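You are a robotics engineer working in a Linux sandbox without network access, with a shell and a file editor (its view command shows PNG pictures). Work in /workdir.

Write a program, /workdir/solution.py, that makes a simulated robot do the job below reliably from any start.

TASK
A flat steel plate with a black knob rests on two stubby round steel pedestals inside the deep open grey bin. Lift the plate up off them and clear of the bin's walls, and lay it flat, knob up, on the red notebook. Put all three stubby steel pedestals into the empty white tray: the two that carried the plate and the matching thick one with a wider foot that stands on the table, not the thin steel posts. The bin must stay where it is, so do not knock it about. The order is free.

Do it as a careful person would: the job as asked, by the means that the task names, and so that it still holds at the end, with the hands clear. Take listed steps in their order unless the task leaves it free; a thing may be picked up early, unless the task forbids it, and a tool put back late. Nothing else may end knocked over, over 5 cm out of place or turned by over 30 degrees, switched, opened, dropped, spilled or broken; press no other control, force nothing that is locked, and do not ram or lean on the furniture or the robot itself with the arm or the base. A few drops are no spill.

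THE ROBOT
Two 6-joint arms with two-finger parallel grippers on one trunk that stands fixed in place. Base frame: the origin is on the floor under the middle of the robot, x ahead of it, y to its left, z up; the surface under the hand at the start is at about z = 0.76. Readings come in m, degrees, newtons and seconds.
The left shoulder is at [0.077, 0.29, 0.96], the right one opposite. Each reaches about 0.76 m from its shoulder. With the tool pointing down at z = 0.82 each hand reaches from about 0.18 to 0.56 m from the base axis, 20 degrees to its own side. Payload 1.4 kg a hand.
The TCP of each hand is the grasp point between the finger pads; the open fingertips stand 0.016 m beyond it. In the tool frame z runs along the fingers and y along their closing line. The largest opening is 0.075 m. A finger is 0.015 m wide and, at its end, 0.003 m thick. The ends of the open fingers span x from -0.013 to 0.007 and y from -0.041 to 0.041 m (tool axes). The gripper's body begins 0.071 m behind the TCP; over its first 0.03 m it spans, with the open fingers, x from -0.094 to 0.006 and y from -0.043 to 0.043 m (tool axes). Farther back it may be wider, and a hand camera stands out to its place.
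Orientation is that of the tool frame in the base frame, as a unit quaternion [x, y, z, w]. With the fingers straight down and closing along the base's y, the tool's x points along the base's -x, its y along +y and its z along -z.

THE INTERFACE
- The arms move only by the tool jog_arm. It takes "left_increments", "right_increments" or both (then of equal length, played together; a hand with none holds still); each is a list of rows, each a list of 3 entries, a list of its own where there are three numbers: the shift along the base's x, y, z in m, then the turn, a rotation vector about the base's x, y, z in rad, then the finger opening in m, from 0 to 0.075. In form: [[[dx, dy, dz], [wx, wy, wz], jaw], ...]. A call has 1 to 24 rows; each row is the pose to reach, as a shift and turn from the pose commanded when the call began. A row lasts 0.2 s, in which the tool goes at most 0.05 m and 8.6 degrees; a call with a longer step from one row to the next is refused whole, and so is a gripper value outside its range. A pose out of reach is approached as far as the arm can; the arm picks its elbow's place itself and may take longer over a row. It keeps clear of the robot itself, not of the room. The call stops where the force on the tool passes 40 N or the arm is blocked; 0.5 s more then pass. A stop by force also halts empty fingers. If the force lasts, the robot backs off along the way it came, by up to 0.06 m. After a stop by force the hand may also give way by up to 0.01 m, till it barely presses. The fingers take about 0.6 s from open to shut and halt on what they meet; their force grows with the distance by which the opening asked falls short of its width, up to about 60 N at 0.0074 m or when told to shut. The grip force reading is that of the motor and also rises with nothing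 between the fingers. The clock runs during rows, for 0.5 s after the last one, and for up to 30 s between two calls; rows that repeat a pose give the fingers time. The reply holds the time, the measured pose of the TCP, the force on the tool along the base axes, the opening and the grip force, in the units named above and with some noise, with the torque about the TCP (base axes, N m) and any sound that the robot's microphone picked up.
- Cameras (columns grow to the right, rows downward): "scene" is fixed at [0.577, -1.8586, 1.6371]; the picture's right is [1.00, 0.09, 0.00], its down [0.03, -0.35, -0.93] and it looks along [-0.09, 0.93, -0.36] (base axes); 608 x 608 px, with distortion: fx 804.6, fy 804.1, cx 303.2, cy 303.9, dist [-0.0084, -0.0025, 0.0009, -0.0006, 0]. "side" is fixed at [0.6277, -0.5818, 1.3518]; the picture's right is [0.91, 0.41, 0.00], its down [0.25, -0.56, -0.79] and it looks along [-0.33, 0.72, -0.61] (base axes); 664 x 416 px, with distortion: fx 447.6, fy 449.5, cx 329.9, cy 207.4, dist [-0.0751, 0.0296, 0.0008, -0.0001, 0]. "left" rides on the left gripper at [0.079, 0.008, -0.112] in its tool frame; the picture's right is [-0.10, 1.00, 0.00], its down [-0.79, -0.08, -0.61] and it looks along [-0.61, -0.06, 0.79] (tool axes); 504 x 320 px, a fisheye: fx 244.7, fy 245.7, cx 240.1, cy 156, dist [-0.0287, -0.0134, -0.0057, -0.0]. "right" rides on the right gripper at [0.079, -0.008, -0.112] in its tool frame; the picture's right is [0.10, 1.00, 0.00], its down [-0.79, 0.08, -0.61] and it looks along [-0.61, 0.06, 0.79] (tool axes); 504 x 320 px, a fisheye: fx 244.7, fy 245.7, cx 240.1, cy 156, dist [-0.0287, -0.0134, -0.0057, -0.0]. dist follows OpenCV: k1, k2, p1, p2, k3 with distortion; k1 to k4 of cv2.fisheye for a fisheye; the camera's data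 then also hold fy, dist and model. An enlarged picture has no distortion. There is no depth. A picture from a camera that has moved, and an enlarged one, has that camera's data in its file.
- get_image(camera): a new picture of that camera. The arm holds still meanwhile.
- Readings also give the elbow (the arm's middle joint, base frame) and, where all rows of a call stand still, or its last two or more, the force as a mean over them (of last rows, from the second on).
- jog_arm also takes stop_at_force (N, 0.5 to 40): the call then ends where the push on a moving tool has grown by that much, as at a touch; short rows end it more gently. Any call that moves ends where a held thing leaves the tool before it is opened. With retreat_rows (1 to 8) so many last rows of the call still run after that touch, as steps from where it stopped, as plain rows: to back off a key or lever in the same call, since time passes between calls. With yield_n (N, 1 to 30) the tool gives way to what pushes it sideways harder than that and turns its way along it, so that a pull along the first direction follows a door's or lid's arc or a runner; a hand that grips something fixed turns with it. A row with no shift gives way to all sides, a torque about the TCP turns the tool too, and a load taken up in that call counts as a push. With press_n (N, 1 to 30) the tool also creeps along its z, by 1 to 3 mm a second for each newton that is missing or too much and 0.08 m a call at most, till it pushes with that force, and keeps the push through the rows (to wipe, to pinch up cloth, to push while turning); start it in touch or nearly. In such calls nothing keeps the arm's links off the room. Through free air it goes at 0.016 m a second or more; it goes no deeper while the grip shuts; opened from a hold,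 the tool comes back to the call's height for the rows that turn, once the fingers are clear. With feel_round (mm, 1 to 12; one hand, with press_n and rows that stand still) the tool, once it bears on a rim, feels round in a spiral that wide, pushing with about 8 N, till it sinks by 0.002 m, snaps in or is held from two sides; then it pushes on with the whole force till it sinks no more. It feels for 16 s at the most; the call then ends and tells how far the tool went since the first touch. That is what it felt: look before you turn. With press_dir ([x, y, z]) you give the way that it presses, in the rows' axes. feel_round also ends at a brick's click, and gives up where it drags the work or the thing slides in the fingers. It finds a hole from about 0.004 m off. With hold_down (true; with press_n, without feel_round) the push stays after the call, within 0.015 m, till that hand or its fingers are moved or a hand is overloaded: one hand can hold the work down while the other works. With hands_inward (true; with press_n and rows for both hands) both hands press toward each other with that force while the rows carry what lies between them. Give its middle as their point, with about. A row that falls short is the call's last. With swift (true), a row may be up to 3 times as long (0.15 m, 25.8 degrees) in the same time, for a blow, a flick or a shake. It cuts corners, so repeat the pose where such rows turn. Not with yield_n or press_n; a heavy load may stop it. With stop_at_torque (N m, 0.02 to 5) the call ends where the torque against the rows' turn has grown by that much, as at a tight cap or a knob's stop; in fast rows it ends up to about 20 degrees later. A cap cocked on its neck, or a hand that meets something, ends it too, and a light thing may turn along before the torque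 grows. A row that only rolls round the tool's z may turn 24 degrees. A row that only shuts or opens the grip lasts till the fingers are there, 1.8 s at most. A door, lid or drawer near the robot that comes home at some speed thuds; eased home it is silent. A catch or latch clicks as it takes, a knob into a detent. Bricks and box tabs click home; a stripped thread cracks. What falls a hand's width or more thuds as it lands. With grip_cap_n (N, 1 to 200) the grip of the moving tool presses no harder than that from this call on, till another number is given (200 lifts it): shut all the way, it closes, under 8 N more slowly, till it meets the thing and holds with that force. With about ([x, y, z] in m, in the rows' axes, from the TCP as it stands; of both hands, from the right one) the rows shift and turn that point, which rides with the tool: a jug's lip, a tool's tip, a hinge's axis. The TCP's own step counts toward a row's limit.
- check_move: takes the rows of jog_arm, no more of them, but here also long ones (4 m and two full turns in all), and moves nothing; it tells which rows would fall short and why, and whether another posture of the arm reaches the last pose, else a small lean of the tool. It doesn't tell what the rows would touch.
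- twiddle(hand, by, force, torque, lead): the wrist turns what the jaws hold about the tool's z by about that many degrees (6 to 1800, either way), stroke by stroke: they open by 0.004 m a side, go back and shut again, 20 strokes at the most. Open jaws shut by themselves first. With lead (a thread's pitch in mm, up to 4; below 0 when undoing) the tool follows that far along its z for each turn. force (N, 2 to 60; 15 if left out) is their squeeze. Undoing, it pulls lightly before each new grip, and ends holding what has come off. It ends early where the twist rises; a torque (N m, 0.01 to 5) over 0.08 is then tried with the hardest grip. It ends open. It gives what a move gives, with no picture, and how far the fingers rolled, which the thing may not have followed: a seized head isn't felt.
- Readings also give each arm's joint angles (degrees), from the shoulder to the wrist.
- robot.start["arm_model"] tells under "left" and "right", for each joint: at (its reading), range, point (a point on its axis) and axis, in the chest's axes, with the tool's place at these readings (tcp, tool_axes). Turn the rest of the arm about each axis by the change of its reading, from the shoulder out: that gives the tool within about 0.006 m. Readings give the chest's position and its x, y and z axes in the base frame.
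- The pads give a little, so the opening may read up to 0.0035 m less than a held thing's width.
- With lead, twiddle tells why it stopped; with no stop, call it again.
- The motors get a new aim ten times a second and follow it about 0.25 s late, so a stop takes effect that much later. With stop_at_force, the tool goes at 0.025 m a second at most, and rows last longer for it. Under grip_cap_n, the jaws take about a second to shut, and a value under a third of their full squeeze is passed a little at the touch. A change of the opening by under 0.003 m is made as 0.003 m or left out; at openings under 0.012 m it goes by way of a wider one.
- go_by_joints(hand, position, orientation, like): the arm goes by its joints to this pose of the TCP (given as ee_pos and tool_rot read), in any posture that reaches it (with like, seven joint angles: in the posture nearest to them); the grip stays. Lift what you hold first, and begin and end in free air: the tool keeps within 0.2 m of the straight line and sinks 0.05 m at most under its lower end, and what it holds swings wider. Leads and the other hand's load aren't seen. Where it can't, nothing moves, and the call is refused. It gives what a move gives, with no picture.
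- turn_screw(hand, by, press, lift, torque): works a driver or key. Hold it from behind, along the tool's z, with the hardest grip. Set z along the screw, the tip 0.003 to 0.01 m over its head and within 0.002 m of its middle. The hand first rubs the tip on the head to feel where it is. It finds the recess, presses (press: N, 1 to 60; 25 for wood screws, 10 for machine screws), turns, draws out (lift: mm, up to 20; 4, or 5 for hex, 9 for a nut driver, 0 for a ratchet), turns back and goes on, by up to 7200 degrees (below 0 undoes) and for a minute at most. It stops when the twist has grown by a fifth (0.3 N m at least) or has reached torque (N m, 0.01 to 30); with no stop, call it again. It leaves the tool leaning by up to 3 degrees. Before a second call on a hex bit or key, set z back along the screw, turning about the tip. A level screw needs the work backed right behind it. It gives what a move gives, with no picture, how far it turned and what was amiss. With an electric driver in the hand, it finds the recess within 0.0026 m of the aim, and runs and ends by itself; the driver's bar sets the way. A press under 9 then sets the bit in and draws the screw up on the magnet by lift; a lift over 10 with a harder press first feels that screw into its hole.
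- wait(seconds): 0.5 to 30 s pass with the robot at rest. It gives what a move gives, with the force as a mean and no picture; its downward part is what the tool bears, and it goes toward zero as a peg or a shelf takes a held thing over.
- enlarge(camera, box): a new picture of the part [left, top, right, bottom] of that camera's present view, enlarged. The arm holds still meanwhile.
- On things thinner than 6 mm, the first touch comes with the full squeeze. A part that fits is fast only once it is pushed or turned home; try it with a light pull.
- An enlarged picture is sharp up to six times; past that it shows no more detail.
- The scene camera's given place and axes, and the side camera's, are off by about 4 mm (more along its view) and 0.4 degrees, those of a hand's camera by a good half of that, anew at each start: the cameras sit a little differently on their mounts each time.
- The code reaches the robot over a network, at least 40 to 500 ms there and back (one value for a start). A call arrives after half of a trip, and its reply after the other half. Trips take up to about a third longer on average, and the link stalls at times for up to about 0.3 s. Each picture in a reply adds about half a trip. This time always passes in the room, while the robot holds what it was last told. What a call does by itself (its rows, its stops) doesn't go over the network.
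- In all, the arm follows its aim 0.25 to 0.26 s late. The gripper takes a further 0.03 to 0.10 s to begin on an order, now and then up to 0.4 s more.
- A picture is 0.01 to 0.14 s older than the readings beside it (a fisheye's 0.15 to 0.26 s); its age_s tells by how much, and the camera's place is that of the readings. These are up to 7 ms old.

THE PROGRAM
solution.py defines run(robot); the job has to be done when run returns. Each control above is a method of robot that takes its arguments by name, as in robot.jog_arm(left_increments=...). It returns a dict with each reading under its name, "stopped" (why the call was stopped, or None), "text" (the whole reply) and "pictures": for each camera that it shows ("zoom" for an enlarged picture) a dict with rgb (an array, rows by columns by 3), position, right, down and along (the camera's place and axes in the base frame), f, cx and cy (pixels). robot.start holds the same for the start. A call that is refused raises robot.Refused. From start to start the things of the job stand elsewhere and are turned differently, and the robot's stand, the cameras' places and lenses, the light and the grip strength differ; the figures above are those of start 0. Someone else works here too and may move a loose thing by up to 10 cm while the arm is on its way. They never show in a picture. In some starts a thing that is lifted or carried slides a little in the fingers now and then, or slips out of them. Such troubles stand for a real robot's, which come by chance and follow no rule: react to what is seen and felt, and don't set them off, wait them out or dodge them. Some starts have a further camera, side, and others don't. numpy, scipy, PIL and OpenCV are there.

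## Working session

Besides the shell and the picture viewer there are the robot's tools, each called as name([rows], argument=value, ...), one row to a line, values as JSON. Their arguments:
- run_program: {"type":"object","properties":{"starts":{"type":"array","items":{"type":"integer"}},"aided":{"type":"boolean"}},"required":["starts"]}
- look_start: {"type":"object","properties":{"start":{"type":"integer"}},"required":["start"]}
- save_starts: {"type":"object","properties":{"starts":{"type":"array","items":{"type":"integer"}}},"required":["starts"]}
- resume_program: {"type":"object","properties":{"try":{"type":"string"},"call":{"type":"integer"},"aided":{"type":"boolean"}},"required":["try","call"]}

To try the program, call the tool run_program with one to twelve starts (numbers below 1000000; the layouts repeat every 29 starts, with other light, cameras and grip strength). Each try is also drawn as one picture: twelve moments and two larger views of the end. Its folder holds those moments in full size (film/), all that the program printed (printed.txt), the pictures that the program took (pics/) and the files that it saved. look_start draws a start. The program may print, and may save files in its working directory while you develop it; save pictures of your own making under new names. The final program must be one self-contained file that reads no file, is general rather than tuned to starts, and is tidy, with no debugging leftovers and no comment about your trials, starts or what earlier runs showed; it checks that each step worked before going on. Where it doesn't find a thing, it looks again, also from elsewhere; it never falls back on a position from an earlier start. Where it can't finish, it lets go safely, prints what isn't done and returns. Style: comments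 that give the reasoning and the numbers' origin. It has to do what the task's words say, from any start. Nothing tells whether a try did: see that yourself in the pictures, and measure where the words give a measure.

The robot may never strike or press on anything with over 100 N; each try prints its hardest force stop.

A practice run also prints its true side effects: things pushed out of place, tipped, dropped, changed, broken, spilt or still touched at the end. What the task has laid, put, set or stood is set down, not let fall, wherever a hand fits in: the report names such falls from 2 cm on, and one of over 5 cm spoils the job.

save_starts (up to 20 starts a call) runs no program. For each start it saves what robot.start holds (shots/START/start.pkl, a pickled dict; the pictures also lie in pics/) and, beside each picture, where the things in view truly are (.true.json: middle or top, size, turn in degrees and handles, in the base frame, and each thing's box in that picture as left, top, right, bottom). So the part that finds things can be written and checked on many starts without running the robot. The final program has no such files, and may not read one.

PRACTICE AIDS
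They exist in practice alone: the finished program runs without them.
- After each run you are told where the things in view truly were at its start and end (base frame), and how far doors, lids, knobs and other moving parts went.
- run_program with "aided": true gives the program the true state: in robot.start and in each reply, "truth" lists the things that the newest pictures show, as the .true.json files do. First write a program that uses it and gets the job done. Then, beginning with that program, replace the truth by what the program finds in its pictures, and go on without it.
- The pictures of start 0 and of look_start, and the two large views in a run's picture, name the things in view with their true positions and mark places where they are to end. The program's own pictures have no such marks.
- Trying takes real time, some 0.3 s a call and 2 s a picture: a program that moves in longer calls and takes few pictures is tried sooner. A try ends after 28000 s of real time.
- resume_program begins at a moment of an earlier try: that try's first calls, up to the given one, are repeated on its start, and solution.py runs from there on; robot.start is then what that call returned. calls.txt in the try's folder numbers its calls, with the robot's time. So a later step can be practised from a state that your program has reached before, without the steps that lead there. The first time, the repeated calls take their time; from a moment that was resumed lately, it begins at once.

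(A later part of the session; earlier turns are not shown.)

```bash
cd /workdir; ls; wc -l src/*; cat build.sh; cat src/a_head.py src/b_view.py
```

```text
build.sh
cache
dev_c.py
dev_cache.py
dev_cam.py
dev_f1.py
dev_f2.py
dev_g1.py
dev_g2.py
dev_g3.py
dev_g4.py
dev_g5.py
dev_g6.py
dev_head.py
dev_kin.py
dev_lay.py
dev_log.py
dev_mont.py
dev_p1.py
dev_p2.py
dev_p3.py
dev_p4.py
dev_p5.py
dev_p6.py
dev_pl.py
dev_t1.py
dev_t10.py
dev_t2.py
dev_t3.py
dev_t4.py
dev_t5.py
dev_t6.py
dev_t7.py
dev_t8.py
dev_t9.py
dev_tr.py
dev_truth.py
dev_v1.py
dev_v2.py
pics
runs
shots
solution.py
src
src_old1
start0
v
  109 src/a_head.py
  134 src/b_view.py
  317 src/c_arm.py
  136 src/d_find.py
  203 src/d_things.py
  201 src/e_plan.py
  247 src/f_job.py
   19 src/z_dev_log.py
   15 src/z_dev_run.py
   26 src/z_dev_survey.py
 1407 total
#!/bin/sh
cd /workdir; cat src/a_*.py src/b_*.py src/c_*.py src/d_find.py src/d_things.py src/e_*.py src/f_*.py src/z_dev_log.py src/z_dev_run.py > solution.py; python3 -c "import ast;ast.parse(open('solution.py').read())"; wc -l solution.py
"""Move a knobbed plate from a bin onto a notebook, and three pedestals into a tray."""
import copy
from typing import NamedTuple

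import cv2
import numpy as np
from scipy.optimize import least_squares
from scipy.spatial.transform import Rotation as Rot

# --------------------------------------------------------------------------- sizes
# Metres and radians throughout.  The sizes of the things are measured in calibrated pictures.
TABLE = 0.76                        # height of the bench top
PITCH = 0.025                       # spacing of its tapped holes (metric optical bench)
BIN_HALF = (0.073, 0.1155)          # to the middle of the 5 mm rim; the low wall is at -y
BIN_FLOOR, BIN_LOW_WALL, BIN_RIM = TABLE + 0.004, TABLE + 0.071, TABLE + 0.125
TRAY_HALF = (0.074, 0.054)          # to the middle of the 2 mm rim
TRAY_FLOOR, TRAY_RIM = TABLE + 0.004, TABLE + 0.018
BOOK_HALF, BOOK_TOP = (0.0733, 0.1045), TABLE + 0.013       # its red part, without the spiral
PLATE_HALF, PLATE_THICK = (0.058, 0.0825), 0.002
KNOB_R, KNOB_TOP = 0.0115, 0.028    # top: above the plate's underside
POST_R, FOOT_R, FOOT_H, POST_H = 0.0125, 0.016, 0.005, 0.038    # a pedestal

# The point between the pads, 12 mm from the finger ends and in the middle of their width
# (tool axes), at which a thing is held.  All planned poses are poses of this point.
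GRIP = np.array([-0.003, 0.0, 0.004])
JAW_WIDE = 0.075
JAW_OPEN = 0.046                    # 10 mm of play a side; wider fingers would fill the bin
JAW_LOOSE = 0.040                   # enough to let go, between the tray's rims
FREE_AIR = TABLE + 0.21             # from here up a hand is clear of everything
UP = np.array([0.0, 0.0, 1.0])


class Trouble(Exception):
    """A step didn't work out; the main loop looks again and decides anew."""


def turn(axis, angle):
    """Rotation matrices about one axis, for any array of angles."""
    cross = np.cross(np.eye(3), axis)
    angle = np.asarray(angle, float)[..., None, None]
    return np.eye(3) + np.sin(angle) * cross + (1 - np.cos(angle)) * (cross @ cross)


def rotvec(matrix):
    return Rot.from_matrix(matrix).as_rotvec()


def from_rotvec(vector):
    return Rot.from_rotvec(vector).as_matrix()


def apply(matrix, vector):
    return np.einsum("...ij,...j->...i", matrix, vector)


def wrap(value, period):
    return (value + period / 2) % period - period / 2


def grid(*axes):
    """All combinations of the axes' values, one a row."""
    return np.stack(np.meshgrid(*axes, indexing="ij"), -1).reshape(-1, len(axes))


def spread(half, step):
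    """Values from -half to half, zero among them, about a step apart."""
    return np.linspace(-half, half, 2 * int(round(half / step)) + 1)


def circle(radius, count):
    angles = np.linspace(0, 2 * np.pi, count, endpoint=False)
    return radius * np.c_[np.cos(angles), np.sin(angles)]


def frame_axes(frame):
    """Orientation of frames (x, y, z, yaw, lean about x, lean about y) of things."""
    frame = np.asarray(frame)
    lean = np.concatenate([frame[..., 4:], 0 * frame[..., :1]], -1)
    return from_rotvec(lean) @ turn(UP, frame[..., 3])


def to_world(frame, points):
    return np.asarray(points) @ frame_axes(frame).swapaxes(-1, -2) + frame[..., None, :3]


def to_frame(frame, points):
    return (np.asarray(points)[..., :3] - frame[:3]) @ frame_axes(frame)


def tool_axes(pose):
    """Orientation of poses (x, y, z, heading, tilt, roll) of a hand.

    With all angles 0 the fingers point down and close along y.  A tilt swings them up
    towards the heading, which lengthens the arm's reach and keeps the closing line level,
    as upright cylinders need it.  A roll leans the hand sideways, away from a wall.
    """
    pose = np.asarray(pose)
    return (turn(UP, pose[..., 3]) @ turn([1, 0, 0], pose[..., 5]) @ turn([0, -1, 0], pose[..., 4])
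            @ np.diag([-1.0, 1, -1]))


def in_hand(pose, points):
    """Where points, given in tool axes from the grip point, are in each of some poses."""
    return points @ tool_axes(pose).swapaxes(-1, -2) + pose[..., None, :3]


def raised(pose, height):
    return pose + np.array([0, 0, height, 0, 0, 0])


# ------------------------------------------------------------------------- pictures
def edge_slopes(image):
    """The image's gradient, scaled so that faint and strong edges both have a length near 1."""
    slopes = np.dstack(np.gradient(cv2.GaussianBlur(image, (0, 0), 0.7))[::-1])
    strongest = cv2.blur(cv2.dilate(np.linalg.norm(slopes, axis=2), np.ones((3, 3))), (3, 3))
    return slopes / (strongest + 0.03)[..., None]              # 0.03 is just above the grain


class View:
    """A picture with its lens and its place in the world."""

    def __init__(self, picture):
        self.rgb = picture["rgb"]
        self.place = np.array(picture["position"], float)
        self.axes = from_rotvec(rotvec(np.array([picture[k] for k in ("right", "down", "along")]).T))
        self.focal = np.array([picture["f"], picture.get("fy", picture["f"])])
        self.centre = np.array([picture["cx"], picture["cy"]])
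        self.fisheye = picture.get("model") == "fisheye"
        self.dist = np.array(picture.get("dist", np.zeros(5)), float)
        # Logarithms make contrasts independent of the light; the offset calms the grain
        # in dark parts.
        self.grey = np.log(self.rgb.astype(np.float32).mean(2) + 12)
        self.clear = np.ones(self.grey.shape, np.float32)      # 0 where the own hand is
        self.holes = np.zeros((0, 2))                          # those that it shows of the bench
        red, green, blue = np.moveaxis(np.log(self.rgb.astype(np.float32) + 12), -1, 0)
        # The notebook's red is 2 to 4 times its green and blue; under 1.4 is a warm light.
        redness = np.clip(red - np.maximum(green, blue), 0.35, 0.8)
        self.edges = {"grey": edge_slopes(self.grey), "red": edge_slopes(redness)}

    def project(self, points):
        """Pixels of world points; far outside the picture for those that the lens can't see."""
        x, y, z = np.moveaxis((points - self.place) @ self.axes, -1, 0)
        k = self.dist
        if self.fisheye:
            r = np.hypot(x, y) + 1e-9
            t = np.arctan2(r, z)
            scale = t * np.polyval([k[3], k[2], k[1], k[0], 1], t * t) / r
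            u, v, seen = x * scale, y * scale, t < 1.1         # the lens's circle ends there
        else:
            a, b = x / np.maximum(z, 1e-3), y / np.maximum(z, 1e-3)
            r2 = a * a + b * b
            scale = np.polyval([k[4], k[1], k[0], 1], r2)
            u = a * scale + 2 * k[2] * a * b + k[3] * (r2 + 2 * a * a)
            v = b * scale + 2 * k[3] * a * b + k[2] * (r2 + 2 * b * b)
            seen = (z > 0) & (r2 < 1.5)
        pixels = np.stack([u, v], -1) * self.focal + self.centre
        pixels[~seen] = -999
        return pixels.astype(np.float32)

    @staticmethod
    def sample(image, pixels):
        """Values of an image at a table of pixels; 0 outside."""
        return cv2.remap(image, pixels, None, cv2.INTER_LINEAR)

    def take_mask(self, wide):
        """An enlarged view has the hand wherever the wide one from the same place has it."""
        pixels = np.moveaxis(np.indices(self.grey.shape)[::-1], 0, -1)
        rays = np.dstack([(pixels - self.centre) / self.focal, np.ones(self.grey.shape)])
        self.clear = wide.sample(wide.clear, wide.project(wide.place + rays @ self.axes.T))

    def find_holes(self):
        """World places of small dark spots on the bench plane, as the view is posed now."""
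        res = 0.0012
        steps = spread(0.36, res)
        middle = self.place[:2] + 0.15 * self.axes[:2, 2]
        plane = grid(middle[0] + steps, middle[1] + steps, [TABLE]).reshape(len(steps), -1, 3)
        pixels = self.project(plane)
        top = cv2.GaussianBlur(self.sample(self.grey, pixels), (0, 0), 1.2)
        # Skip far and grazing parts, where one hole spacing covers under 4.5 pixels.
        a, b = np.gradient(pixels, axis=(0, 1))
        detail = (np.abs(a[..., 0] * b[..., 1] - a[..., 1] * b[..., 0])
                  / (np.sqrt((a * a + b * b).sum(-1)) + 1e-9))
        usable = (detail * PITCH / res > 4.5) & (self.sample(self.clear, pixels) > 0.99)
        usable = cv2.erode(usable.astype(np.uint8), np.ones((13, 13)), borderValue=0) > 0
        # A hole (6 mm) is darker than everything on a ring of 7.5 mm radius round it.
        ring = cv2.circle(np.zeros((13, 13), np.uint8), (6, 6), 6, 1)
        depth = cv2.erode(top, ring) - top
        i, j = np.nonzero(usable & (depth > 0.035) & (top == cv2.erode(top, np.ones((11, 11)))))

        def vertex(before, after):
            return 0.5 * (before - after) / np.maximum(before - 2 * top[i, j] + after, 1e-4)

        shift = np.c_[vertex(top[i - 1, j], top[i + 1, j]), vertex(top[i, j - 1], top[i, j + 1])]
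        return plane[i, j] + np.c_[res * shift, np.zeros(len(i))]

    def lock(self, anchor, doubt):
        """Correct the view's pose so that the holes fall on whole multiples of the pitch.

        `doubt` is how far the orientation may be off.  Of the solutions whole cells apart,
        the one that moves the point `anchor` least is taken.  Tells whether it worked.
        """
        rays = self.find_holes() - self.place
        if len(rays) < 20:
            return False
        k = 2 * np.pi / PITCH
        # Coarse search: the right tilt, yaw and height bring all spots into one phase.  The
        # steps keep spots 0.2 m from the middle within a sixth of the pitch.
        yaws = spread(doubt, 0.022)
        heights = (self.place[2] - TABLE) * np.exp(spread(max(0.7 * doubt, 0.04), 0.02))
        similarity = (np.exp(1j * yaws)[:, None] * heights * k).astype(np.complex64)
        best = (0, None)
        for tilt in grid(spread(doubt, 0.028), spread(doubt, 0.028), [0.0]):
            d = rays @ from_rotvec(tilt).T
            z = similarity[..., None] * ((d[:, 0] + 1j * d[:, 1]) / -d[:, 2]).astype(np.complex64)
            score = sum(np.hypot(np.cos(a).sum(-1), np.sin(a).sum(-1)) for a in (z.real, z.imag))
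            i, j = np.unravel_index(score.argmax(), score.shape)
            if score[i, j] > best[0]:
                best = (score[i, j], np.r_[rotvec(turn(UP, yaws[i]) @ from_rotvec(tilt)),
                                           self.place[:2], TABLE + heights[j]])
        x = best[1]                                            # added turn, and new place

        def spots(x):
            d = rays @ from_rotvec(x[:3]).T
            return x[3:5] + d[:, :2] * (TABLE - x[5]) / d[:, 2:]

        def anchor_shift(x):
            return x[3:] + from_rotvec(x[:3]) @ (anchor - self.place) - anchor

        x[3:5] -= np.angle(np.exp(1j * k * spots(x)).sum(0)) / k
        x[3:5] -= PITCH * np.round(anchor_shift(x)[:2] / PITCH)
        for gate in (0.005, 0.003, 0.0025):
            holes = PITCH * np.round(spots(x) / PITCH)
            fits = np.linalg.norm(spots(x) - holes, axis=1) < gate
            # The weak prior only decides what a narrow patch of holes leaves open.
            x = least_squares(lambda x: np.r_[(spots(x) - holes)[fits].ravel() / 0.001,
                                              x[:3] * 4 / doubt, anchor_shift(x) * 10 / doubt],
                              x, loss="soft_l1", x_scale=0.01).x
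        if fits.sum() < max(20, 0.3 * len(rays)):              # chance would fit 3 %
            return False
        self.axes, self.place = from_rotvec(x[:3]) @ self.axes, x[3:]
        self.holes = holes[fits]
        return True
```

```bash
cd /workdir; cat src/c_arm.py src/d_find.py
```

```text
# ----------------------------------------------------------------------------- arms
class Chain:
    """Kinematics of one arm as its motors see it, from the robot's own description."""

    def __init__(self, start, side):
        model = start["arm_model"][side]
        real = np.linalg.norm(model["axis"], axis=1) > 0.5     # one listed joint is a dummy
        chest, origin = np.array(start["chest axes"]).T, np.array(start["chest position"])
        self.rest = np.radians(model["at"])[real]
        self.limits = np.radians(model["range"])[real]
        self.points = np.array(model["point"])[real] @ chest.T + origin
        self.axes = np.array(model["axis"])[real] @ chest.T
        self.axes /= np.linalg.norm(self.axes, axis=1, keepdims=True)
        self.tool = from_rotvec(rotvec(chest @ np.array(model["tool_axes"]).T))
        self.grip = chest @ model["tcp"] + origin + self.tool @ GRIP

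    def forward(self, q):
        """Grip point, tool axes and the joints' points, for any array of joint angles."""
        rotation, shift, joints = np.eye(3), np.zeros(np.shape(q)[:-1] + (3,)), []
        for k, (point, axis) in enumerate(zip(self.points, self.axes)):
            joints.append(apply(rotation, point) + shift)
            rotation = rotation @ turn(axis, q[..., k] - self.rest[k])
            shift = joints[-1] - apply(rotation, point)
        return apply(rotation, self.grip) + shift, rotation @ self.tool, np.stack(joints, -2)

    def inverse(self, grip, axes):
        """Joint angles (elbow up) and the stretch left in the arm, below 0 if out of reach.

        A vertical joint turns a plane with three parallel joints; the last two axes meet in
        that plane, at the wrist.  Points of the plane are complex numbers, outward + i up.
        """
        base, shoulder, elbow, knuckle, fifth, sixth = self.points
        swing, roll, across = self.axes[4], self.axes[5], self.axes[1]
        outward = np.cross(across, UP)
        wrist = sixth + roll * ((fifth - sixth) @ roll)

        def planar(point):
            return (point - base) @ outward + 1j * point[..., 2]

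        def angle(a, b, axis):
            return np.arctan2(np.cross(a, b) @ axis, (a * b).sum(-1) - (a @ axis) * (b @ axis))

        goal = grip + apply(axes, self.tool.T @ (wrist - self.grip))
        azimuth = angle(outward, goal - base, UP)
        back = turn(UP, -azimuth)
        rest = back @ axes @ self.tool.T                       # what joints 2 to 6 must turn
        pointing, upright = apply(rest, roll), np.cross(swing, across)
        upright *= np.sign(upright @ roll)
        q5 = (np.arcsin(np.clip(pointing @ across, -1, 1)) - np.arcsin(roll @ across)) \
            * np.sign(np.cross(swing, upright) @ across)
        pitch = angle(upright, pointing, across)
        q6 = angle(swing, apply(turn(swing, -q5) @ turn(across, -pitch) @ rest, swing), roll)
        upper, fore = planar(elbow) - planar(shoulder), planar(knuckle) - planar(elbow)
        span = (planar(apply(back, goal - base) + base) - planar(shoulder)
                - (planar(wrist) - planar(knuckle)) * np.exp(-1j * pitch))
        cosine = (abs(span) ** 2 + abs(upper) ** 2 - abs(fore) ** 2) / (2 * abs(span * upper))
        upper_now = abs(upper) * np.exp(1j * (np.angle(span) + np.arccos(np.clip(cosine, -1, 1))))
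        q2, q23 = np.angle(upper / upper_now), np.angle(fore / (span - upper_now))
        change = np.stack([azimuth * self.axes[0, 2], q2, q23 - q2, pitch - q23, q5, q6], -1)
        return self.rest + change, abs(upper) + abs(fore) - abs(span)


def hand_shape(jaw):
    """Balls (x, y, z, radius) that outline the hand, in tool axes from the grip point.

    Taken from pictures of the hand: a finger is a triangle that widens to x = -0.094 and
    thickens to 24 mm; behind it come the rail, the round motor and the camera's stalk.
    """
    balls = []
    for z in np.linspace(0.016, -0.064, 11):
        front = np.interp(-z, [-0.016, 0.008, 0.028, 0.04, 0.048], [-0.01, -0.026, -0.045, -0.064, -0.094])
        thick = np.interp(-z, [-0.016, 0.012, 0.05], [0.003, 0.007, 0.024])
        for x in np.linspace(front, 0.007, 2 + int((0.007 - front) / 0.014)):
            balls += [(x, side * (jaw / 2 + y), z, 0) for side in (-1, 1) for y in (0, thick)]
    balls += [(x, y, -0.08, 0.011) for x, y in grid(np.linspace(-0.085, -0.003, 7), spread(0.033, 0.014))
              if abs(y) > 0.03 or abs(x + 0.044) > 0.04]
    balls += [(-0.044, 0, z, 0.031) for z in np.linspace(-0.1, -0.2, 6)]
    balls += [(x, 0, -0.122, 0.01) for x in np.linspace(-0.01, 0.07, 9)]
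    balls += [(0.086, y, -0.121, 0.016) for y in (-0.01, 0.01)]
    return np.array(balls) - np.r_[GRIP, 0]


class Arm:
    """One arm with its camera, calibrated against the bench's holes as it works.

    The true hand is up to 8 degrees and 2 cm from where it is read.  Offsets of the six
    joints, a small motion of the base and a small turn of the camera explain that to about
    a millimetre; these 15 numbers are fitted anew after every picture.
    """

    # Expected sizes of the 15 errors: joints (largest in the wrist), base turn, base shift
    # (which also takes up where the grid of holes begins), camera turn.
    ERROR_SIZES = np.r_[[0.015] * 3, 0.05, 0.04, 0.06, [0.015] * 3, 0.025, 0.025, 0.012, [0.004] * 3]
    PIVOT = np.array([0.4, 0.0, TABLE])

    def __init__(self, robot, side):
        self.robot, self.side = robot, side
        self.chain = Chain(robot.start, side)
        # It waits beside its shoulder, clear of the other arm's work, and watches from there.
        outward = 1 if side == "left" else -1
        self.parking = np.array([0.26, 0.45 * outward, FREE_AIR + 0.03, -0.7 * outward, 0.5, 0])
        self.errors = np.zeros(15)
        self.sightings = []                 # (joint angles, true grip point, true axes)
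        self.reply = robot.start
        self.command = self.joints()        # the joint angles last asked for
        self.bias = 0                       # what is added to them against friction and sag
        self.jaw = JAW_WIDE
        grip, axes, _ = self.chain.forward(self.command)
        self.view = View(robot.start["pictures"][side])
        self.given_mount = (self.view.place - grip) @ axes     # the camera in tool axes
        self.mount_axes = axes.T @ self.view.axes
        self.mount = self.given_mount

    # ---- readings and calibration
    def width(self):
        return self.reply[self.side + "_gripper_width"]

    def joints(self):
        axes = Rot.from_quat(self.reply[self.side + "_tool_rot"]).as_matrix()
        return self.chain.inverse(self.reply[self.side + "_ee_pos"] + axes @ GRIP, axes)[0]

    def true_tool(self, q, errors=None):
        errors = self.errors if errors is None else errors
        grip, axes, _ = self.chain.forward(q + errors[:6])
        base = from_rotvec(errors[6:9])
        return apply(base, grip - self.PIVOT) + self.PIVOT + errors[9:12], base @ axes

    def pose(self):
        """Where the hand truly is."""
        grip, axes = self.true_tool(self.joints())
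        heading = np.arctan2(-axes[0, 1], axes[1, 1])
        return np.r_[grip, heading, np.arctan2(-axes[2, 0], -axes[2, 2]), np.arcsin(axes[2, 1])]

    def solve(self, poses):
        """Joint readings for true poses, and what is left of the reach and the joints' ranges."""
        back = from_rotvec(-self.errors[6:9])
        grip = apply(back, poses[..., :3] - self.errors[9:12] - self.PIVOT) + self.PIVOT
        q, stretch = self.chain.inverse(grip, back @ tool_axes(poses))
        q = q - self.errors[:6]
        play = np.minimum(q - self.chain.limits[:, 0], self.chain.limits[:, 1] - q).min(-1)
        # The readings must be within reach as well as the truth; 0.2 m is the hand's length.
        stretch = np.minimum(stretch, self.chain.inverse(*self.chain.forward(q)[:2])[1])
        return q, np.minimum(stretch, 0.2 * play)

    def calibrate(self):
        q, grips, axes = (np.array(column) for column in zip(*self.sightings))
        # The hand moves on from its newest sighting, so that one counts most.
        weight = np.r_[np.ones(len(q) - 1), 3.0][:, None]

        def misfit(errors):
            grip, tool = self.true_tool(q, errors)
            twist = rotvec(tool @ from_rotvec(errors[12:]) @ axes.transpose(0, 2, 1))
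            # A picture gives the pose to about 1 mm and 0.003 rad.
            return np.r_[(weight * np.c_[(grip - grips) / 0.001, twist / 0.003]).ravel(),
                         errors / self.ERROR_SIZES]

        self.errors = least_squares(misfit, self.errors, x_scale=self.ERROR_SIZES).x

    def fit_mount(self, views):
        """Find the camera's true place on the hand from the outlines of the wide open fingers.

        It is up to 7 mm from the given one, which would shift every grasp by as much.
        """
        outline, outward = [], []
        for side in (-1, 1):
            for z in np.linspace(0.012, -0.046, 16):           # the outer edge of the back
                thick = np.interp(-z, [-0.012, 0.012, 0.046], [0.0023, 0.0062, 0.0204])
                outline.append((0.007, side * (JAW_WIDE / 2 + thick), z))
                outward.append((0, side, 0.3))
            for z, x, y in np.linspace((0.012, -0.011, 0.0006), (-0.026, -0.043, 0.002), 12):
                outline.append((x, side * (JAW_WIDE / 2 + y), z))      # the inner sloping edge
                outward.append((0, -side, 0))
        outline, outward = np.array(outline) - GRIP, 0.0007 * np.array(outward)
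        mount = self.given_mount
        for step in (0.001, 0.00025):
            mounts = mount + grid(*[spread(9 * step, step)] * 3)
            score = 0
            for view in filter(lambda view: view.fisheye, views):
                grey = cv2.GaussianBlur(view.grey, (0, 0), 1)
                outer, inner = (view.sample(grey, view.project(
                    (edge - mounts[:, None]) @ self.mount_axes @ view.axes.T + view.place))
                    for edge in (outline + outward, outline - outward))
                score = score + np.tanh((outer - inner) / 0.6).mean(1)     # fingers are dark
            mount = mounts[score.argmax()]
        self.sightings = [(q, grip - axes @ (mount - self.mount), axes)
                          for q, grip, axes in self.sightings]
        self.mount = mount
        self.calibrate()

    def renumber(self, offset, views):
        """Move this arm's world, and its views, by whole cells of the grid of holes."""
        offset = np.r_[offset, 0]
        self.sightings = [(q, grip + offset, axes) for q, grip, axes in self.sightings]
        self.errors[9:12] += offset
        for view in views:
            view.place, view.holes = view.place + offset, view.holes + offset[:2]

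    def look(self, target=None):
        """Take a picture, find its true pose and improve the calibration with it.

        Gives that view and, of a target, also an enlarged one.
        """
        picture = self.robot.get_image(camera=self.side)["pictures"][self.side]
        view = View(picture)
        read_place, read_axes = view.place, view.axes
        tool = view.axes @ self.mount_axes.T
        q = self.chain.inverse(view.place - tool @ self.given_mount, tool)[0]
        grip, axes = self.true_tool(q)
        view.place, view.axes = self.camera(grip, axes)
        self.mask_hand(view, grip, axes)
        doubt = (0.18, 0.07, 0.05, 0.03)[min(len(self.sightings), 3)]
        if view.lock(grip, doubt):
            axes = view.axes @ self.mount_axes.T
            print(f"   [{self.side} lock {len(view.holes)}]", (1e3 * (view.place - axes @ self.mount - grip)).round(1))  # DEV
            self.sightings.append((q, view.place - axes @ self.mount, axes))
            self.calibrate()
        self.view = view
        if target is None:
            return [view]
        # 200 pixels span the tray or the bin's floor, and come back over twice as sharp.
        middle = np.clip(view.project(target[None])[0], 100, np.subtract(view.grey.shape[::-1], 101))
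        part = [int(middle[k] + side) for side in (-100, 100) for k in (0, 1)]
        close = View(self.robot.enlarge(camera=self.side, box=part)["pictures"]["zoom"])
        correction = view.axes @ read_axes.T
        close.place, close.axes = view.place + correction @ (close.place - read_place), correction @ close.axes
        close.take_mask(view)
        return [view, close]

    def camera(self, grip, axes):
        """Place and axes of the camera for a true pose of the tool."""
        axes = axes @ from_rotvec(self.errors[12:])
        return grip + axes @ self.mount, axes @ self.mount_axes

    def view_from(self, pose):
        """The last view as if taken in another pose, to tell what would show from there."""
        view = copy.copy(self.view)
        view.place, view.axes = self.camera(pose[:3], tool_axes(pose))
        return view

    def mask_hand(self, view, grip, axes):
        """Mark the parts of the picture that the fingers and their rail hide."""
        balls = hand_shape(self.width())
        fingers = balls[balls[:, 3] == 0, :3]
        rail = grid([-0.094, 0.006], spread(0.045, 0.015), [-0.06, -0.09]) - GRIP
        for part in (fingers[fingers[:, 1] > 0], fingers[fingers[:, 1] < 0], rail):
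            pixels = view.project(grip + part @ axes.T)
            cv2.fillConvexPoly(view.clear, cv2.convexHull(pixels[pixels[:, 0] > -999].astype(np.int32)), 0)
        view.clear = cv2.erode(view.clear, np.ones((9, 9)), borderValue=0)

    # ---- motion
    def play(self, angles, step=0.02, rest=1):
        """Command a list of joint angles, in rows of at most `step` metres and 0.1 rad."""
        rows = [self.command]
        for q in angles:
            grips, axes, _ = self.chain.forward(np.array([rows[-1], q]))
            length = max(np.linalg.norm(grips[1] - grips[0]) / step,
                         np.linalg.norm(rotvec(axes[1] @ axes[0].T)) / 0.1)
            rows += list(np.linspace(rows[-1], q, int(length + 0.95) + 1)[1:]) or [q]
        rows = rows[1:] + [rows[-1]] * rest                    # the arm trails by over a row
        for first in range(0, len(rows), 24):
            batch = np.array([self.command] + rows[first:first + 24])
            grips, axes, _ = self.chain.forward(batch)
            tcp = grips - axes @ GRIP
            increments = [[(p - tcp[0]).tolist(), rotvec(a @ axes[0].T).tolist(), self.jaw]
                          for p, a in zip(tcp[1:], axes[1:])]
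            self.reply = self.robot.jog_arm(**{self.side + "_increments": increments})
            if self.reply["stopped"]:
                self.command, self.bias = self.joints(), 0
                raise Trouble(f"the {self.side} arm {self.reply['stopped']}")
            self.command = batch[-1]

    def follow(self, poses, step=0.02, rest=1):
        """Go through true poses on straight lines, and make sure of having got there."""
        self.play(self.solve(densify(np.array(poses), step)[1:])[0] + self.bias, step, rest)
        # Friction and a load leave it up to 15 mm off; twice that, and it has met something.
        if np.linalg.norm(self.pose()[:3] - poses[-1][:3]) > 0.03:
            raise Trouble(f"the {self.side} arm is held back")

    def make_up(self, pose):
        """Friction and sag leave the hand short of a pose: add what is missing from now on."""
        goal = self.solve(pose)[0]
        self.bias = self.command + 0.8 * (goal - self.joints()) - goal
        return goal

    def settle(self, pose, tolerance=0.001):
        for _ in range(4):
            if np.linalg.norm(self.pose()[:3] - pose[:3]) < tolerance:
                break
            self.play([self.make_up(pose) + self.bias], rest=0)

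    def creep(self, poses):
        """Follow a narrow way, making up for the errors after every second pose."""
        for first in range(0, len(poses) - 1, 2):
            self.follow(poses[first:first + 3], 0.011, rest=0)
            print("      creep", (1e3 * (self.pose() - poses[first:first + 3][-1])).round(1), self.width())  # DEV
            self.make_up(poses[first:first + 3][-1])

    def fly(self, *poses):
        """A quick move through free air."""
        self.bias = 0
        self.follow([self.pose(), *poses], 0.03, rest=2)

    def set_jaw(self, opening):
        self.jaw = opening
        self.play([self.command], rest=2)


def densify(poses, step, turn_step=0.1):
    """Poses along a polyline, no more than a step apart in place and in angle."""
    change = np.diff(poses, axis=0)
    lengths = np.maximum(np.linalg.norm(change[:, :3], axis=1) / step,
                         np.linalg.norm(change[:, 3:], axis=1) / turn_step)
    along = np.r_[0, np.cumsum(lengths + 1e-9)]
    marks = np.linspace(0, along[-1], int(along[-1]) + 2)
    return np.stack([np.interp(marks, along, column) for column in poses.T], -1)



# ------------------------------------------------------------------- finding things
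# A shape is a table of points on a thing's edges, in its own frame: place, direction, and
# whether the point belongs to a round outline, which is the same from whichever side it is seen.
def line(start, end, step, round_=False):
    length = np.linalg.norm(np.subtract(end, start))
    points = np.linspace(start, end, 2 + int(length / step))
    return np.c_[points, np.tile(np.r_[np.subtract(end, start) / length, round_], (len(points), 1))]


def box(half, z, step=0.005):
    """The four sides of a level rectangle, the one at -y first."""
    corners = [(x * half[0], y * half[1], z) for x, y in ((-1, -1), (1, -1), (1, 1), (-1, 1), (-1, -1))]
    return [line(a, b, step) for a, b in zip(corners, corners[1:])]


def arc(radius, z, count, half=np.pi):
    """A level circle, or that part of it which faces the viewer."""
    angles = half * (2 * np.arange(count) + 1 - count) / count
    x, y, one = np.cos(angles), np.sin(angles), np.ones(count)
    return np.c_[radius * x, radius * y, z * one, -y, x, 0 * one, one]


def flanks(radius, low, high):
    return [line((0, y, low), (0, y, high), 0.003, True) for y in (-radius, radius)]


def behind_walls(bin_, eye, points):
    """Whether a wall of the bin stands between the eye and each point."""
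    eye = to_frame(bin_, eye)
    rays = to_frame(bin_, points) - eye + 1e-9
    hidden = False
    for k, side, top in ((0, -1, BIN_RIM), (0, 1, BIN_RIM), (1, 1, BIN_RIM), (1, -1, BIN_LOW_WALL)):
        share = (side * BIN_HALF[k] - eye[k]) / rays[..., k]
        hidden = hidden | ((0 < share) & (share < 1) & (eye[2] + share * rays[..., 2] < top - bin_[2])
                           & (abs(eye[1 - k] + share * rays[..., 1 - k]) < BIN_HALF[1 - k]))
    return hidden


class Finder:
    """Finds shapes in views that have their true poses, minding what the bin hides."""

    def __init__(self, views, bin_=None, channel="grey"):
        self.views, self.bin, self.channel = views, bin_, channel

    def sight(self, view, points):
        """Pixels of points, and how much the view counts there: by its detail, if they show."""
        pixels = view.project(points)
        detail = 1e-6 * view.focal.prod() / ((points - view.place) ** 2).sum(-1)   # pixels a mm2
        weight = view.sample(view.clear, pixels) * np.minimum(detail, 1)
        if self.bin is not None:
            weight[behind_walls(self.bin, view.place, points)] = 0
        return pixels, weight

    def edge_map(self, xs, ys, z, power=2):
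        """How clearly the views agree on an edge at each place of a level plane.

        Only edges that truly lie at that height fall on the same place in all views.  The
        channels are cosine and sine of the edge's angle times `power`, so disordered edges
        cancel out.  At 2 it doesn't matter which side is dark; steel mirrors its surroundings.
        """
        plane = grid(xs, ys, [z]).reshape(len(xs), len(ys), 3)
        total, weights = 0, 0
        for view in self.views:
            pixels, weight = self.sight(view, plane)
            slopes = view.sample(view.edges[self.channel], pixels)
            a, b = np.gradient(pixels, axis=(0, 1))
            along = 1j * (a * slopes).sum(-1) - (b * slopes).sum(-1)       # dark on its left
            total = total + weight * np.linalg.norm(slopes, axis=-1) * (along / (abs(along) + 1e-9)) ** power
            weights = weights + weight
        return (np.dstack([total.real, total.imag]) / (weights + 0.15)[..., None]).astype(np.float32)

    def scan(self, shape, area, heights, yaws, count=1, power=2):
        """The best few frames, 2 cm apart, of a shape's level edges on a 2 mm raster."""
        res, shape = 0.002, shape[shape[:, 5] == 0]
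        size = int(np.hypot(*shape[:, :2].T).max() / res) + 2
        xs, ys = (np.arange(low - res * size, high + res * size, res) for low, high in area)
        frames = grid(xs[size:-size], ys[size:-size], [0], [0], [0], [0])
        best = np.full(len(frames), -np.inf)
        for height in heights:
            layers = [(self.edge_map(xs, ys, height + z, power), shape[shape[:, 2] == z])
                      for z in np.unique(shape[:, 2])]
            for yaw in yaws:
                scores = 0
                for edges, layer in layers:
                    cells = np.round(layer[:, :3] @ turn(UP, yaw)[:2].T / res).astype(int) + size
                    angles = power * (np.arctan2(layer[:, 4], layer[:, 3]) + yaw)
                    stencil = np.zeros((2 * size + 1, 2 * size + 1, 2), np.float32)
                    np.add.at(stencil, tuple(cells.T), np.c_[np.cos(angles), np.sin(angles)])
                    scores = scores + cv2.matchTemplate(edges, stencil, cv2.TM_CCORR).ravel()
                frames[scores > best, 2:4] = height, yaw
                best = np.maximum(best, scores)
        found = []
        for _ in range(count):
            found.append(frames[best.argmax()])
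            best[np.linalg.norm(frames[:, :2] - found[-1][:2], axis=1) < 0.02] = -np.inf
        return np.array(found)

    def score(self, shape, frames):
        """How well the pictures' edges follow a shape in each frame: 0 by chance, 1 at best."""
        axes = frame_axes(frames)
        total, weights = 0, 0
        for view in self.views:
            eye = apply(axes.swapaxes(1, 2), view.place - frames[:, :3])
            facing = axes @ turn(UP, np.arctan2(eye[:, 1], eye[:, 0]))
            points, along = (np.where(shape[:, 6:] > 0, part @ facing.swapaxes(1, 2), part @ axes.swapaxes(1, 2))
                             for part in (shape[:, :3], shape[:, 3:6]))
            points += frames[:, None, :3]
            pixels, weight = self.sight(view, points)
            u, v = np.moveaxis(view.project(points + 0.001 * along) - pixels, -1, 0)
            a, b = np.moveaxis(view.sample(view.edges[self.channel], pixels), -1, 0)
            fit = ((a * v - b * u) ** 2 - (a * u + b * v) ** 2) / (np.hypot(a, b) * (u * u + v * v) + 1e-9)
            total, weights = total + (weight * fit).mean(1), weights + weight.mean(1)
        return total / (weights + 0.15)

    def fit(self, shape, frames, freedom):
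        """The best (score, frame) near some frames: vary the best ones by less and less."""
        dice = np.random.default_rng(0)
        for scale in np.geomspace(1, 0.12, 3 + np.count_nonzero(freedom)):
            best = frames[np.argsort(-self.score(shape, frames))[:12]]
            frames = np.r_[best, np.resize(best, (150, 6)) + scale * dice.normal(0, freedom, (150, 6))]
        scores = self.score(shape, frames)
        return scores.max(), frames[scores.argmax()]


def grid_offset(views, others):
    """The whole cells by which two arms' views disagree; holes alone can't tell them."""
    xs, ys = np.arange(0.25, 0.75, PITCH / 10), np.arange(-0.3, 0.5, PITCH / 10)
    scores = 0
    for channel in ("grey", "red"):                            # the tray and the notebook
        ours, theirs = (Finder(group, None, channel).edge_map(xs, ys, TRAY_RIM - 0.003)
                        for group in (views, others))
        scores = scores + cv2.matchTemplate(ours, theirs[30:-30, 30:-30], cv2.TM_CCORR)[::10, ::10]
    print("offset scores", np.sort(scores.ravel())[::-1][:4].round())  # DEV
    return PITCH * (np.array(np.unravel_index(scores.argmax(), scores.shape)) - 3)
```

```bash
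cd /workdir; cat src/d_things.py
```

```text
# --------------------------------------------------------------------------- things
def bin_shape():
    """The rim's three high sides, the ledge inside the back one, and the low wall's top."""
    x, y = BIN_HALF
    rim, low = BIN_RIM - TABLE - 0.002, BIN_LOW_WALL - TABLE - 0.001
    return np.concatenate([*box((x + 0.001, y + 0.0015), rim)[1:], box((x, y - 0.0055), rim)[2],
                           box((x, y - 0.004), low)[0]])


BIN_SHAPE = bin_shape()
TRAY_SHAPE = np.concatenate(box(TRAY_HALF, TRAY_RIM - TABLE - 0.003, 0.004))
BOOK_SHAPE = np.concatenate(box(BOOK_HALF, BOOK_TOP - TABLE - 0.003))


class Thing:
    """Something to be carried.  Its frame stands on the middle of its underside."""

    def __init__(self, frame):
        self.frame = np.array(frame, float)

    def axis(self):
        return frame_axes(self.frame)[:, 2]

    def up(self):
        """The direction in the thing that is to point up when it is set down."""
        return self.axis()

    def lean(self):
        return np.arccos(np.clip(self.up()[2], -1, 1))

    def grip(self):
        return self.frame[:3] + self.GRIP_HEIGHT * self.axis()

    def hull(self):
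        """The points that could catch on something, from the grip point, once it is level."""
        return (self.BASE - self.GRIP_HEIGHT * UP) @ turn(UP, self.frame[3]).T


class Plate(Thing):
    NAME, WIDTHS = "plate", (2 * KNOB_R - 0.006, 2 * KNOB_R + 0.004)
    GRIP_HEIGHT = KNOB_TOP - 0.006      # on the knob's head, the finger ends 1 cm off the plate
    SKEW = 0.4
    BASE = grid(spread(PLATE_HALF[0], 0.01), spread(PLATE_HALF[1], 0.01), [0])
    KNOB = np.concatenate([arc(KNOB_R, KNOB_TOP, 24), *flanks(KNOB_R, 0.006, KNOB_TOP - 0.002)])
    SHAPE = np.concatenate([*box(PLATE_HALF, PLATE_THICK, 0.007), KNOB])

    def blocks(self):
        return [block(self.frame, (0, 0), PLATE_HALF, self.frame[2] + PLATE_THICK - 0.005),
                block(self.frame, (0, 0), (0, 0), self.frame[2] + KNOB_TOP, KNOB_R)]


class Pedestal(Thing):
    NAME, WIDTHS = "pedestal", (2 * POST_R - 0.006, 2 * FOOT_R + 0.003)
    GRIP_HEIGHT = POST_H - 0.010        # well above its centre of mass, so it hangs upright
    SKEW = 0.8
    BASE = arc(FOOT_R, 0, 24)[:, :3]
    # The top with the screw in its middle, the shaft, and the foot; the edges are chamfered.
    SHAPE = np.concatenate([arc(POST_R - 0.0008, POST_H, 28), arc(0.0028, POST_H, 8),
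                            *flanks(POST_R - 0.0005, FOOT_H + 0.003, POST_H - 0.002),
                            arc(FOOT_R - 0.0005, 0.001, 16, 1.5)])

    def blocks(self):
        return [block(self.frame, (0, 0), (0, 0), self.frame[2] + POST_H, (POST_R + FOOT_R) / 2)]


class FallenPedestal(Pedestal):
    """It rests on the rims of its foot and its top, and is carried as it lies."""

    SKEW = 0.5
    LEAN = np.pi / 2 + (FOOT_R - POST_R) / (POST_H - FOOT_H)
    # Seen from above, with the foot at the origin and the top along x.
    PLAN = np.concatenate([line((FOOT_H, y, 0), (POST_H, y, 0), 0.002) for y in (-POST_R, POST_R)]
                          + [line((x, -r, 0), (x, r, 0), 0.002) for x, r in ((0, FOOT_R), (POST_H, POST_R))])

    def up(self):
        return UP

    def grip(self):
        # Clear of the foot, and 5 mm above the axis to keep the finger ends off the floor.
        return self.frame[:3] + 0.023 * self.axis() + 0.005 * UP

    def hull(self):
        return to_world(self.frame, np.r_[self.BASE, arc(POST_R, POST_H, 24)[:, :3]]) - self.grip()

    def blocks(self):
        x, y, _ = self.axis()
        plan = np.r_[self.frame[:3], np.arctan2(y, x)]
        return [block(plan, (POST_H / 2, 0), (POST_H / 2 - 0.01, 0.004), self.frame[2] + FOOT_R, 0.01)]


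def inside(frame, half, points):
    return (abs(to_frame(frame, points)[..., :2]) < half).all(-1)


class Scene:
    """Where everything is, as last seen.

    The least scores lie between what the things and what their best look-alikes reach.
    """

    AREA = ((0.26, 0.7), (-0.5, 0.45))                         # the bench within the arms' reach
    HALF_TURN = np.radians(np.arange(0, 180, 3))

    def __init__(self):
        self.bin = self.tray = self.book = self.plate = None
        self.pedestals = []
        self.bare = set()                   # the cells of the bench whose holes have been seen

    def things(self):
        return [thing for thing in (self.plate, *self.pedestals) if thing]

    def in_bin(self, point):
        return inside(self.bin, BIN_HALF, point)

    def in_tray(self, thing):
        """Within the rim, and no higher than the floor of the tray would bear it."""
        grip = thing.grip()
        return inside(self.tray, np.subtract(TRAY_HALF, 0.01), grip) and grip[2] < TRAY_FLOOR + POST_H

    def far_edge(self):
        """Beyond this x the bench holds other people's gear.

        A hand or the plate sticks out 0.1 m from the grip point, and no more is needed.
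        """
        return max(self.bin[0], self.tray[0], self.book[0]) + 0.12

    def find(self, finder, name, shape, yaws, least, known):
        """The frame of something that stands flat on the bench."""
        freedom = [0.0015, 0.0015, 0, 0.02, 0, 0]
        score, frame = (0, None) if known is None else finder.fit(shape, known[None], freedom)
        if score < 1.5 * least:
            score, frame = finder.fit(shape, finder.scan(shape, self.AREA, [TABLE], yaws, 3), freedom)
        print("  ", name, round(float(score), 2), frame.round(4)[:4])  # DEV
        if score < least:
            raise Trouble(f"the {name} isn't in sight")
        return frame

    def update(self, views):
        self.bare |= {tuple(cell) for view in views for cell in np.round(view.holes / PITCH).astype(int)}
        self.bin = self.find(Finder(views), "bin", BIN_SHAPE, np.r_[self.HALF_TURN, self.HALF_TURN - np.pi], 0.25, self.bin)
        self.book = self.find(Finder(views, self.bin, "red"), "notebook", BOOK_SHAPE, self.HALF_TURN, 0.2, self.book)
        finder = Finder(views, self.bin)
        self.plate = self.find_plate(finder)
        if self.tray is None or not inside(self.plate.frame, PLATE_HALF, self.tray):
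            self.tray = self.find(finder, "tray", TRAY_SHAPE, self.HALF_TURN, 0.28, self.tray)
        self.pedestals = self.find_pedestals(finder)

    def find_plate(self, finder):
        """Level on its pedestals or on something low, or else leaning near where it last was."""
        def level(area, z):
            return finder.scan(Plate.SHAPE, area, [z], self.HALF_TURN)

        def leaning():
            # Round each dark spot of the knob's size, try the turns that leave the plate's
            # lowest corner between the bench and the pedestals' tops.
            area = np.add.outer((self.plate.frame if self.plate else self.bin)[:2], (-0.12, 0.12))
            turns = grid([0], [0], [0], np.arange(0, np.pi, 0.1), spread(1, 0.1), spread(1, 0.1))
            turns = turns[np.hypot(*turns[:, 4:].T) < 1.02]
            turns[:, :3] = -Plate.GRIP_HEIGHT * frame_axes(turns)[:, :, 2]
            lowest = to_world(turns, Plate.SHAPE[:, :3])[..., 2].min(1)
            for z in np.arange(0.025, 0.12, 0.006):
                for spot in finder.scan(arc(KNOB_R + 0.001, 0, 40), area, [TABLE + z], [0], 2, power=1):
                    frames = spot + turns[abs(z + lowest - POST_H / 2) < POST_H / 2 + 0.006]
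                    yield from frames[np.argsort(-finder.score(Plate.SHAPE[::3], frames))[:10]]

        for guesses in (level(np.add.outer(self.bin[:2], (-0.04, 0.04)), BIN_FLOOR + POST_H),
                        level(self.AREA, BOOK_TOP), level(self.AREA, TABLE), leaning()):
            _, frame = finder.fit(Plate.SHAPE, np.array(list(guesses)), [0.003] * 3 + [0.04] * 3)
            score, frame = finder.fit(Plate.SHAPE, frame[None], [0.001] * 3 + [0.015] * 3)
            # The bin, the tray and the notebook have straight edges too, but no knob.
            knob = finder.score(Plate.KNOB, frame[None])[0]
            print("   plate", round(float(score), 2), round(float(knob), 2), frame.round(4))  # DEV
            if score > 0.33 and knob > 0.25:
                frame[4:] *= np.hypot(*frame[4:]) > 0.05       # less than 3 degrees is noise
                return Plate(frame)
        raise Trouble("the plate isn't in sight")

    def find_pedestals(self, finder):
        """The three best matches, standing or else fallen, that aren't something else."""
        area = ((self.AREA[0][0], self.far_edge() - 0.02), self.AREA[1])

        def fallen():
            for x, y, z, yaw, *_ in finder.scan(FallenPedestal.PLAN, area, [TABLE + FOOT_R], np.arange(0, 6.2, 0.15), 10):
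                yield x, y, z + 0.002, 0, -FallenPedestal.LEAN * np.sin(yaw), FallenPedestal.LEAN * np.cos(yaw)

        found = []
        for kind, guesses, freedom in (
                (Pedestal, finder.scan(Pedestal.SHAPE, area, [TABLE + 0.002], [0], 10), [0.0015] * 3 + [0] * 3),
                (FallenPedestal, fallen(), [0.002] * 3 + [0, 0.1, 0.1])):
            if len(found) >= (1 if self.in_bin(self.plate.frame) else 3):
                break
            fits = [finder.fit(kind.SHAPE, np.array([guess]), freedom) for guess in guesses]
            for score, frame in sorted(fits, key=lambda fit: -fit[0]):
                thing = kind(frame)
                # The knob has much the same size as a pedestal.
                if inside(self.plate.frame, PLATE_HALF, thing.grip()):
                    continue
                print("  ", kind.__name__, round(float(score), 2), frame.round(4))  # DEV
                if score > 0.27 and all(np.linalg.norm(thing.grip() - other.grip()) > 0.022 for other in found):
                    found.append(thing)
        return found[:3]
```

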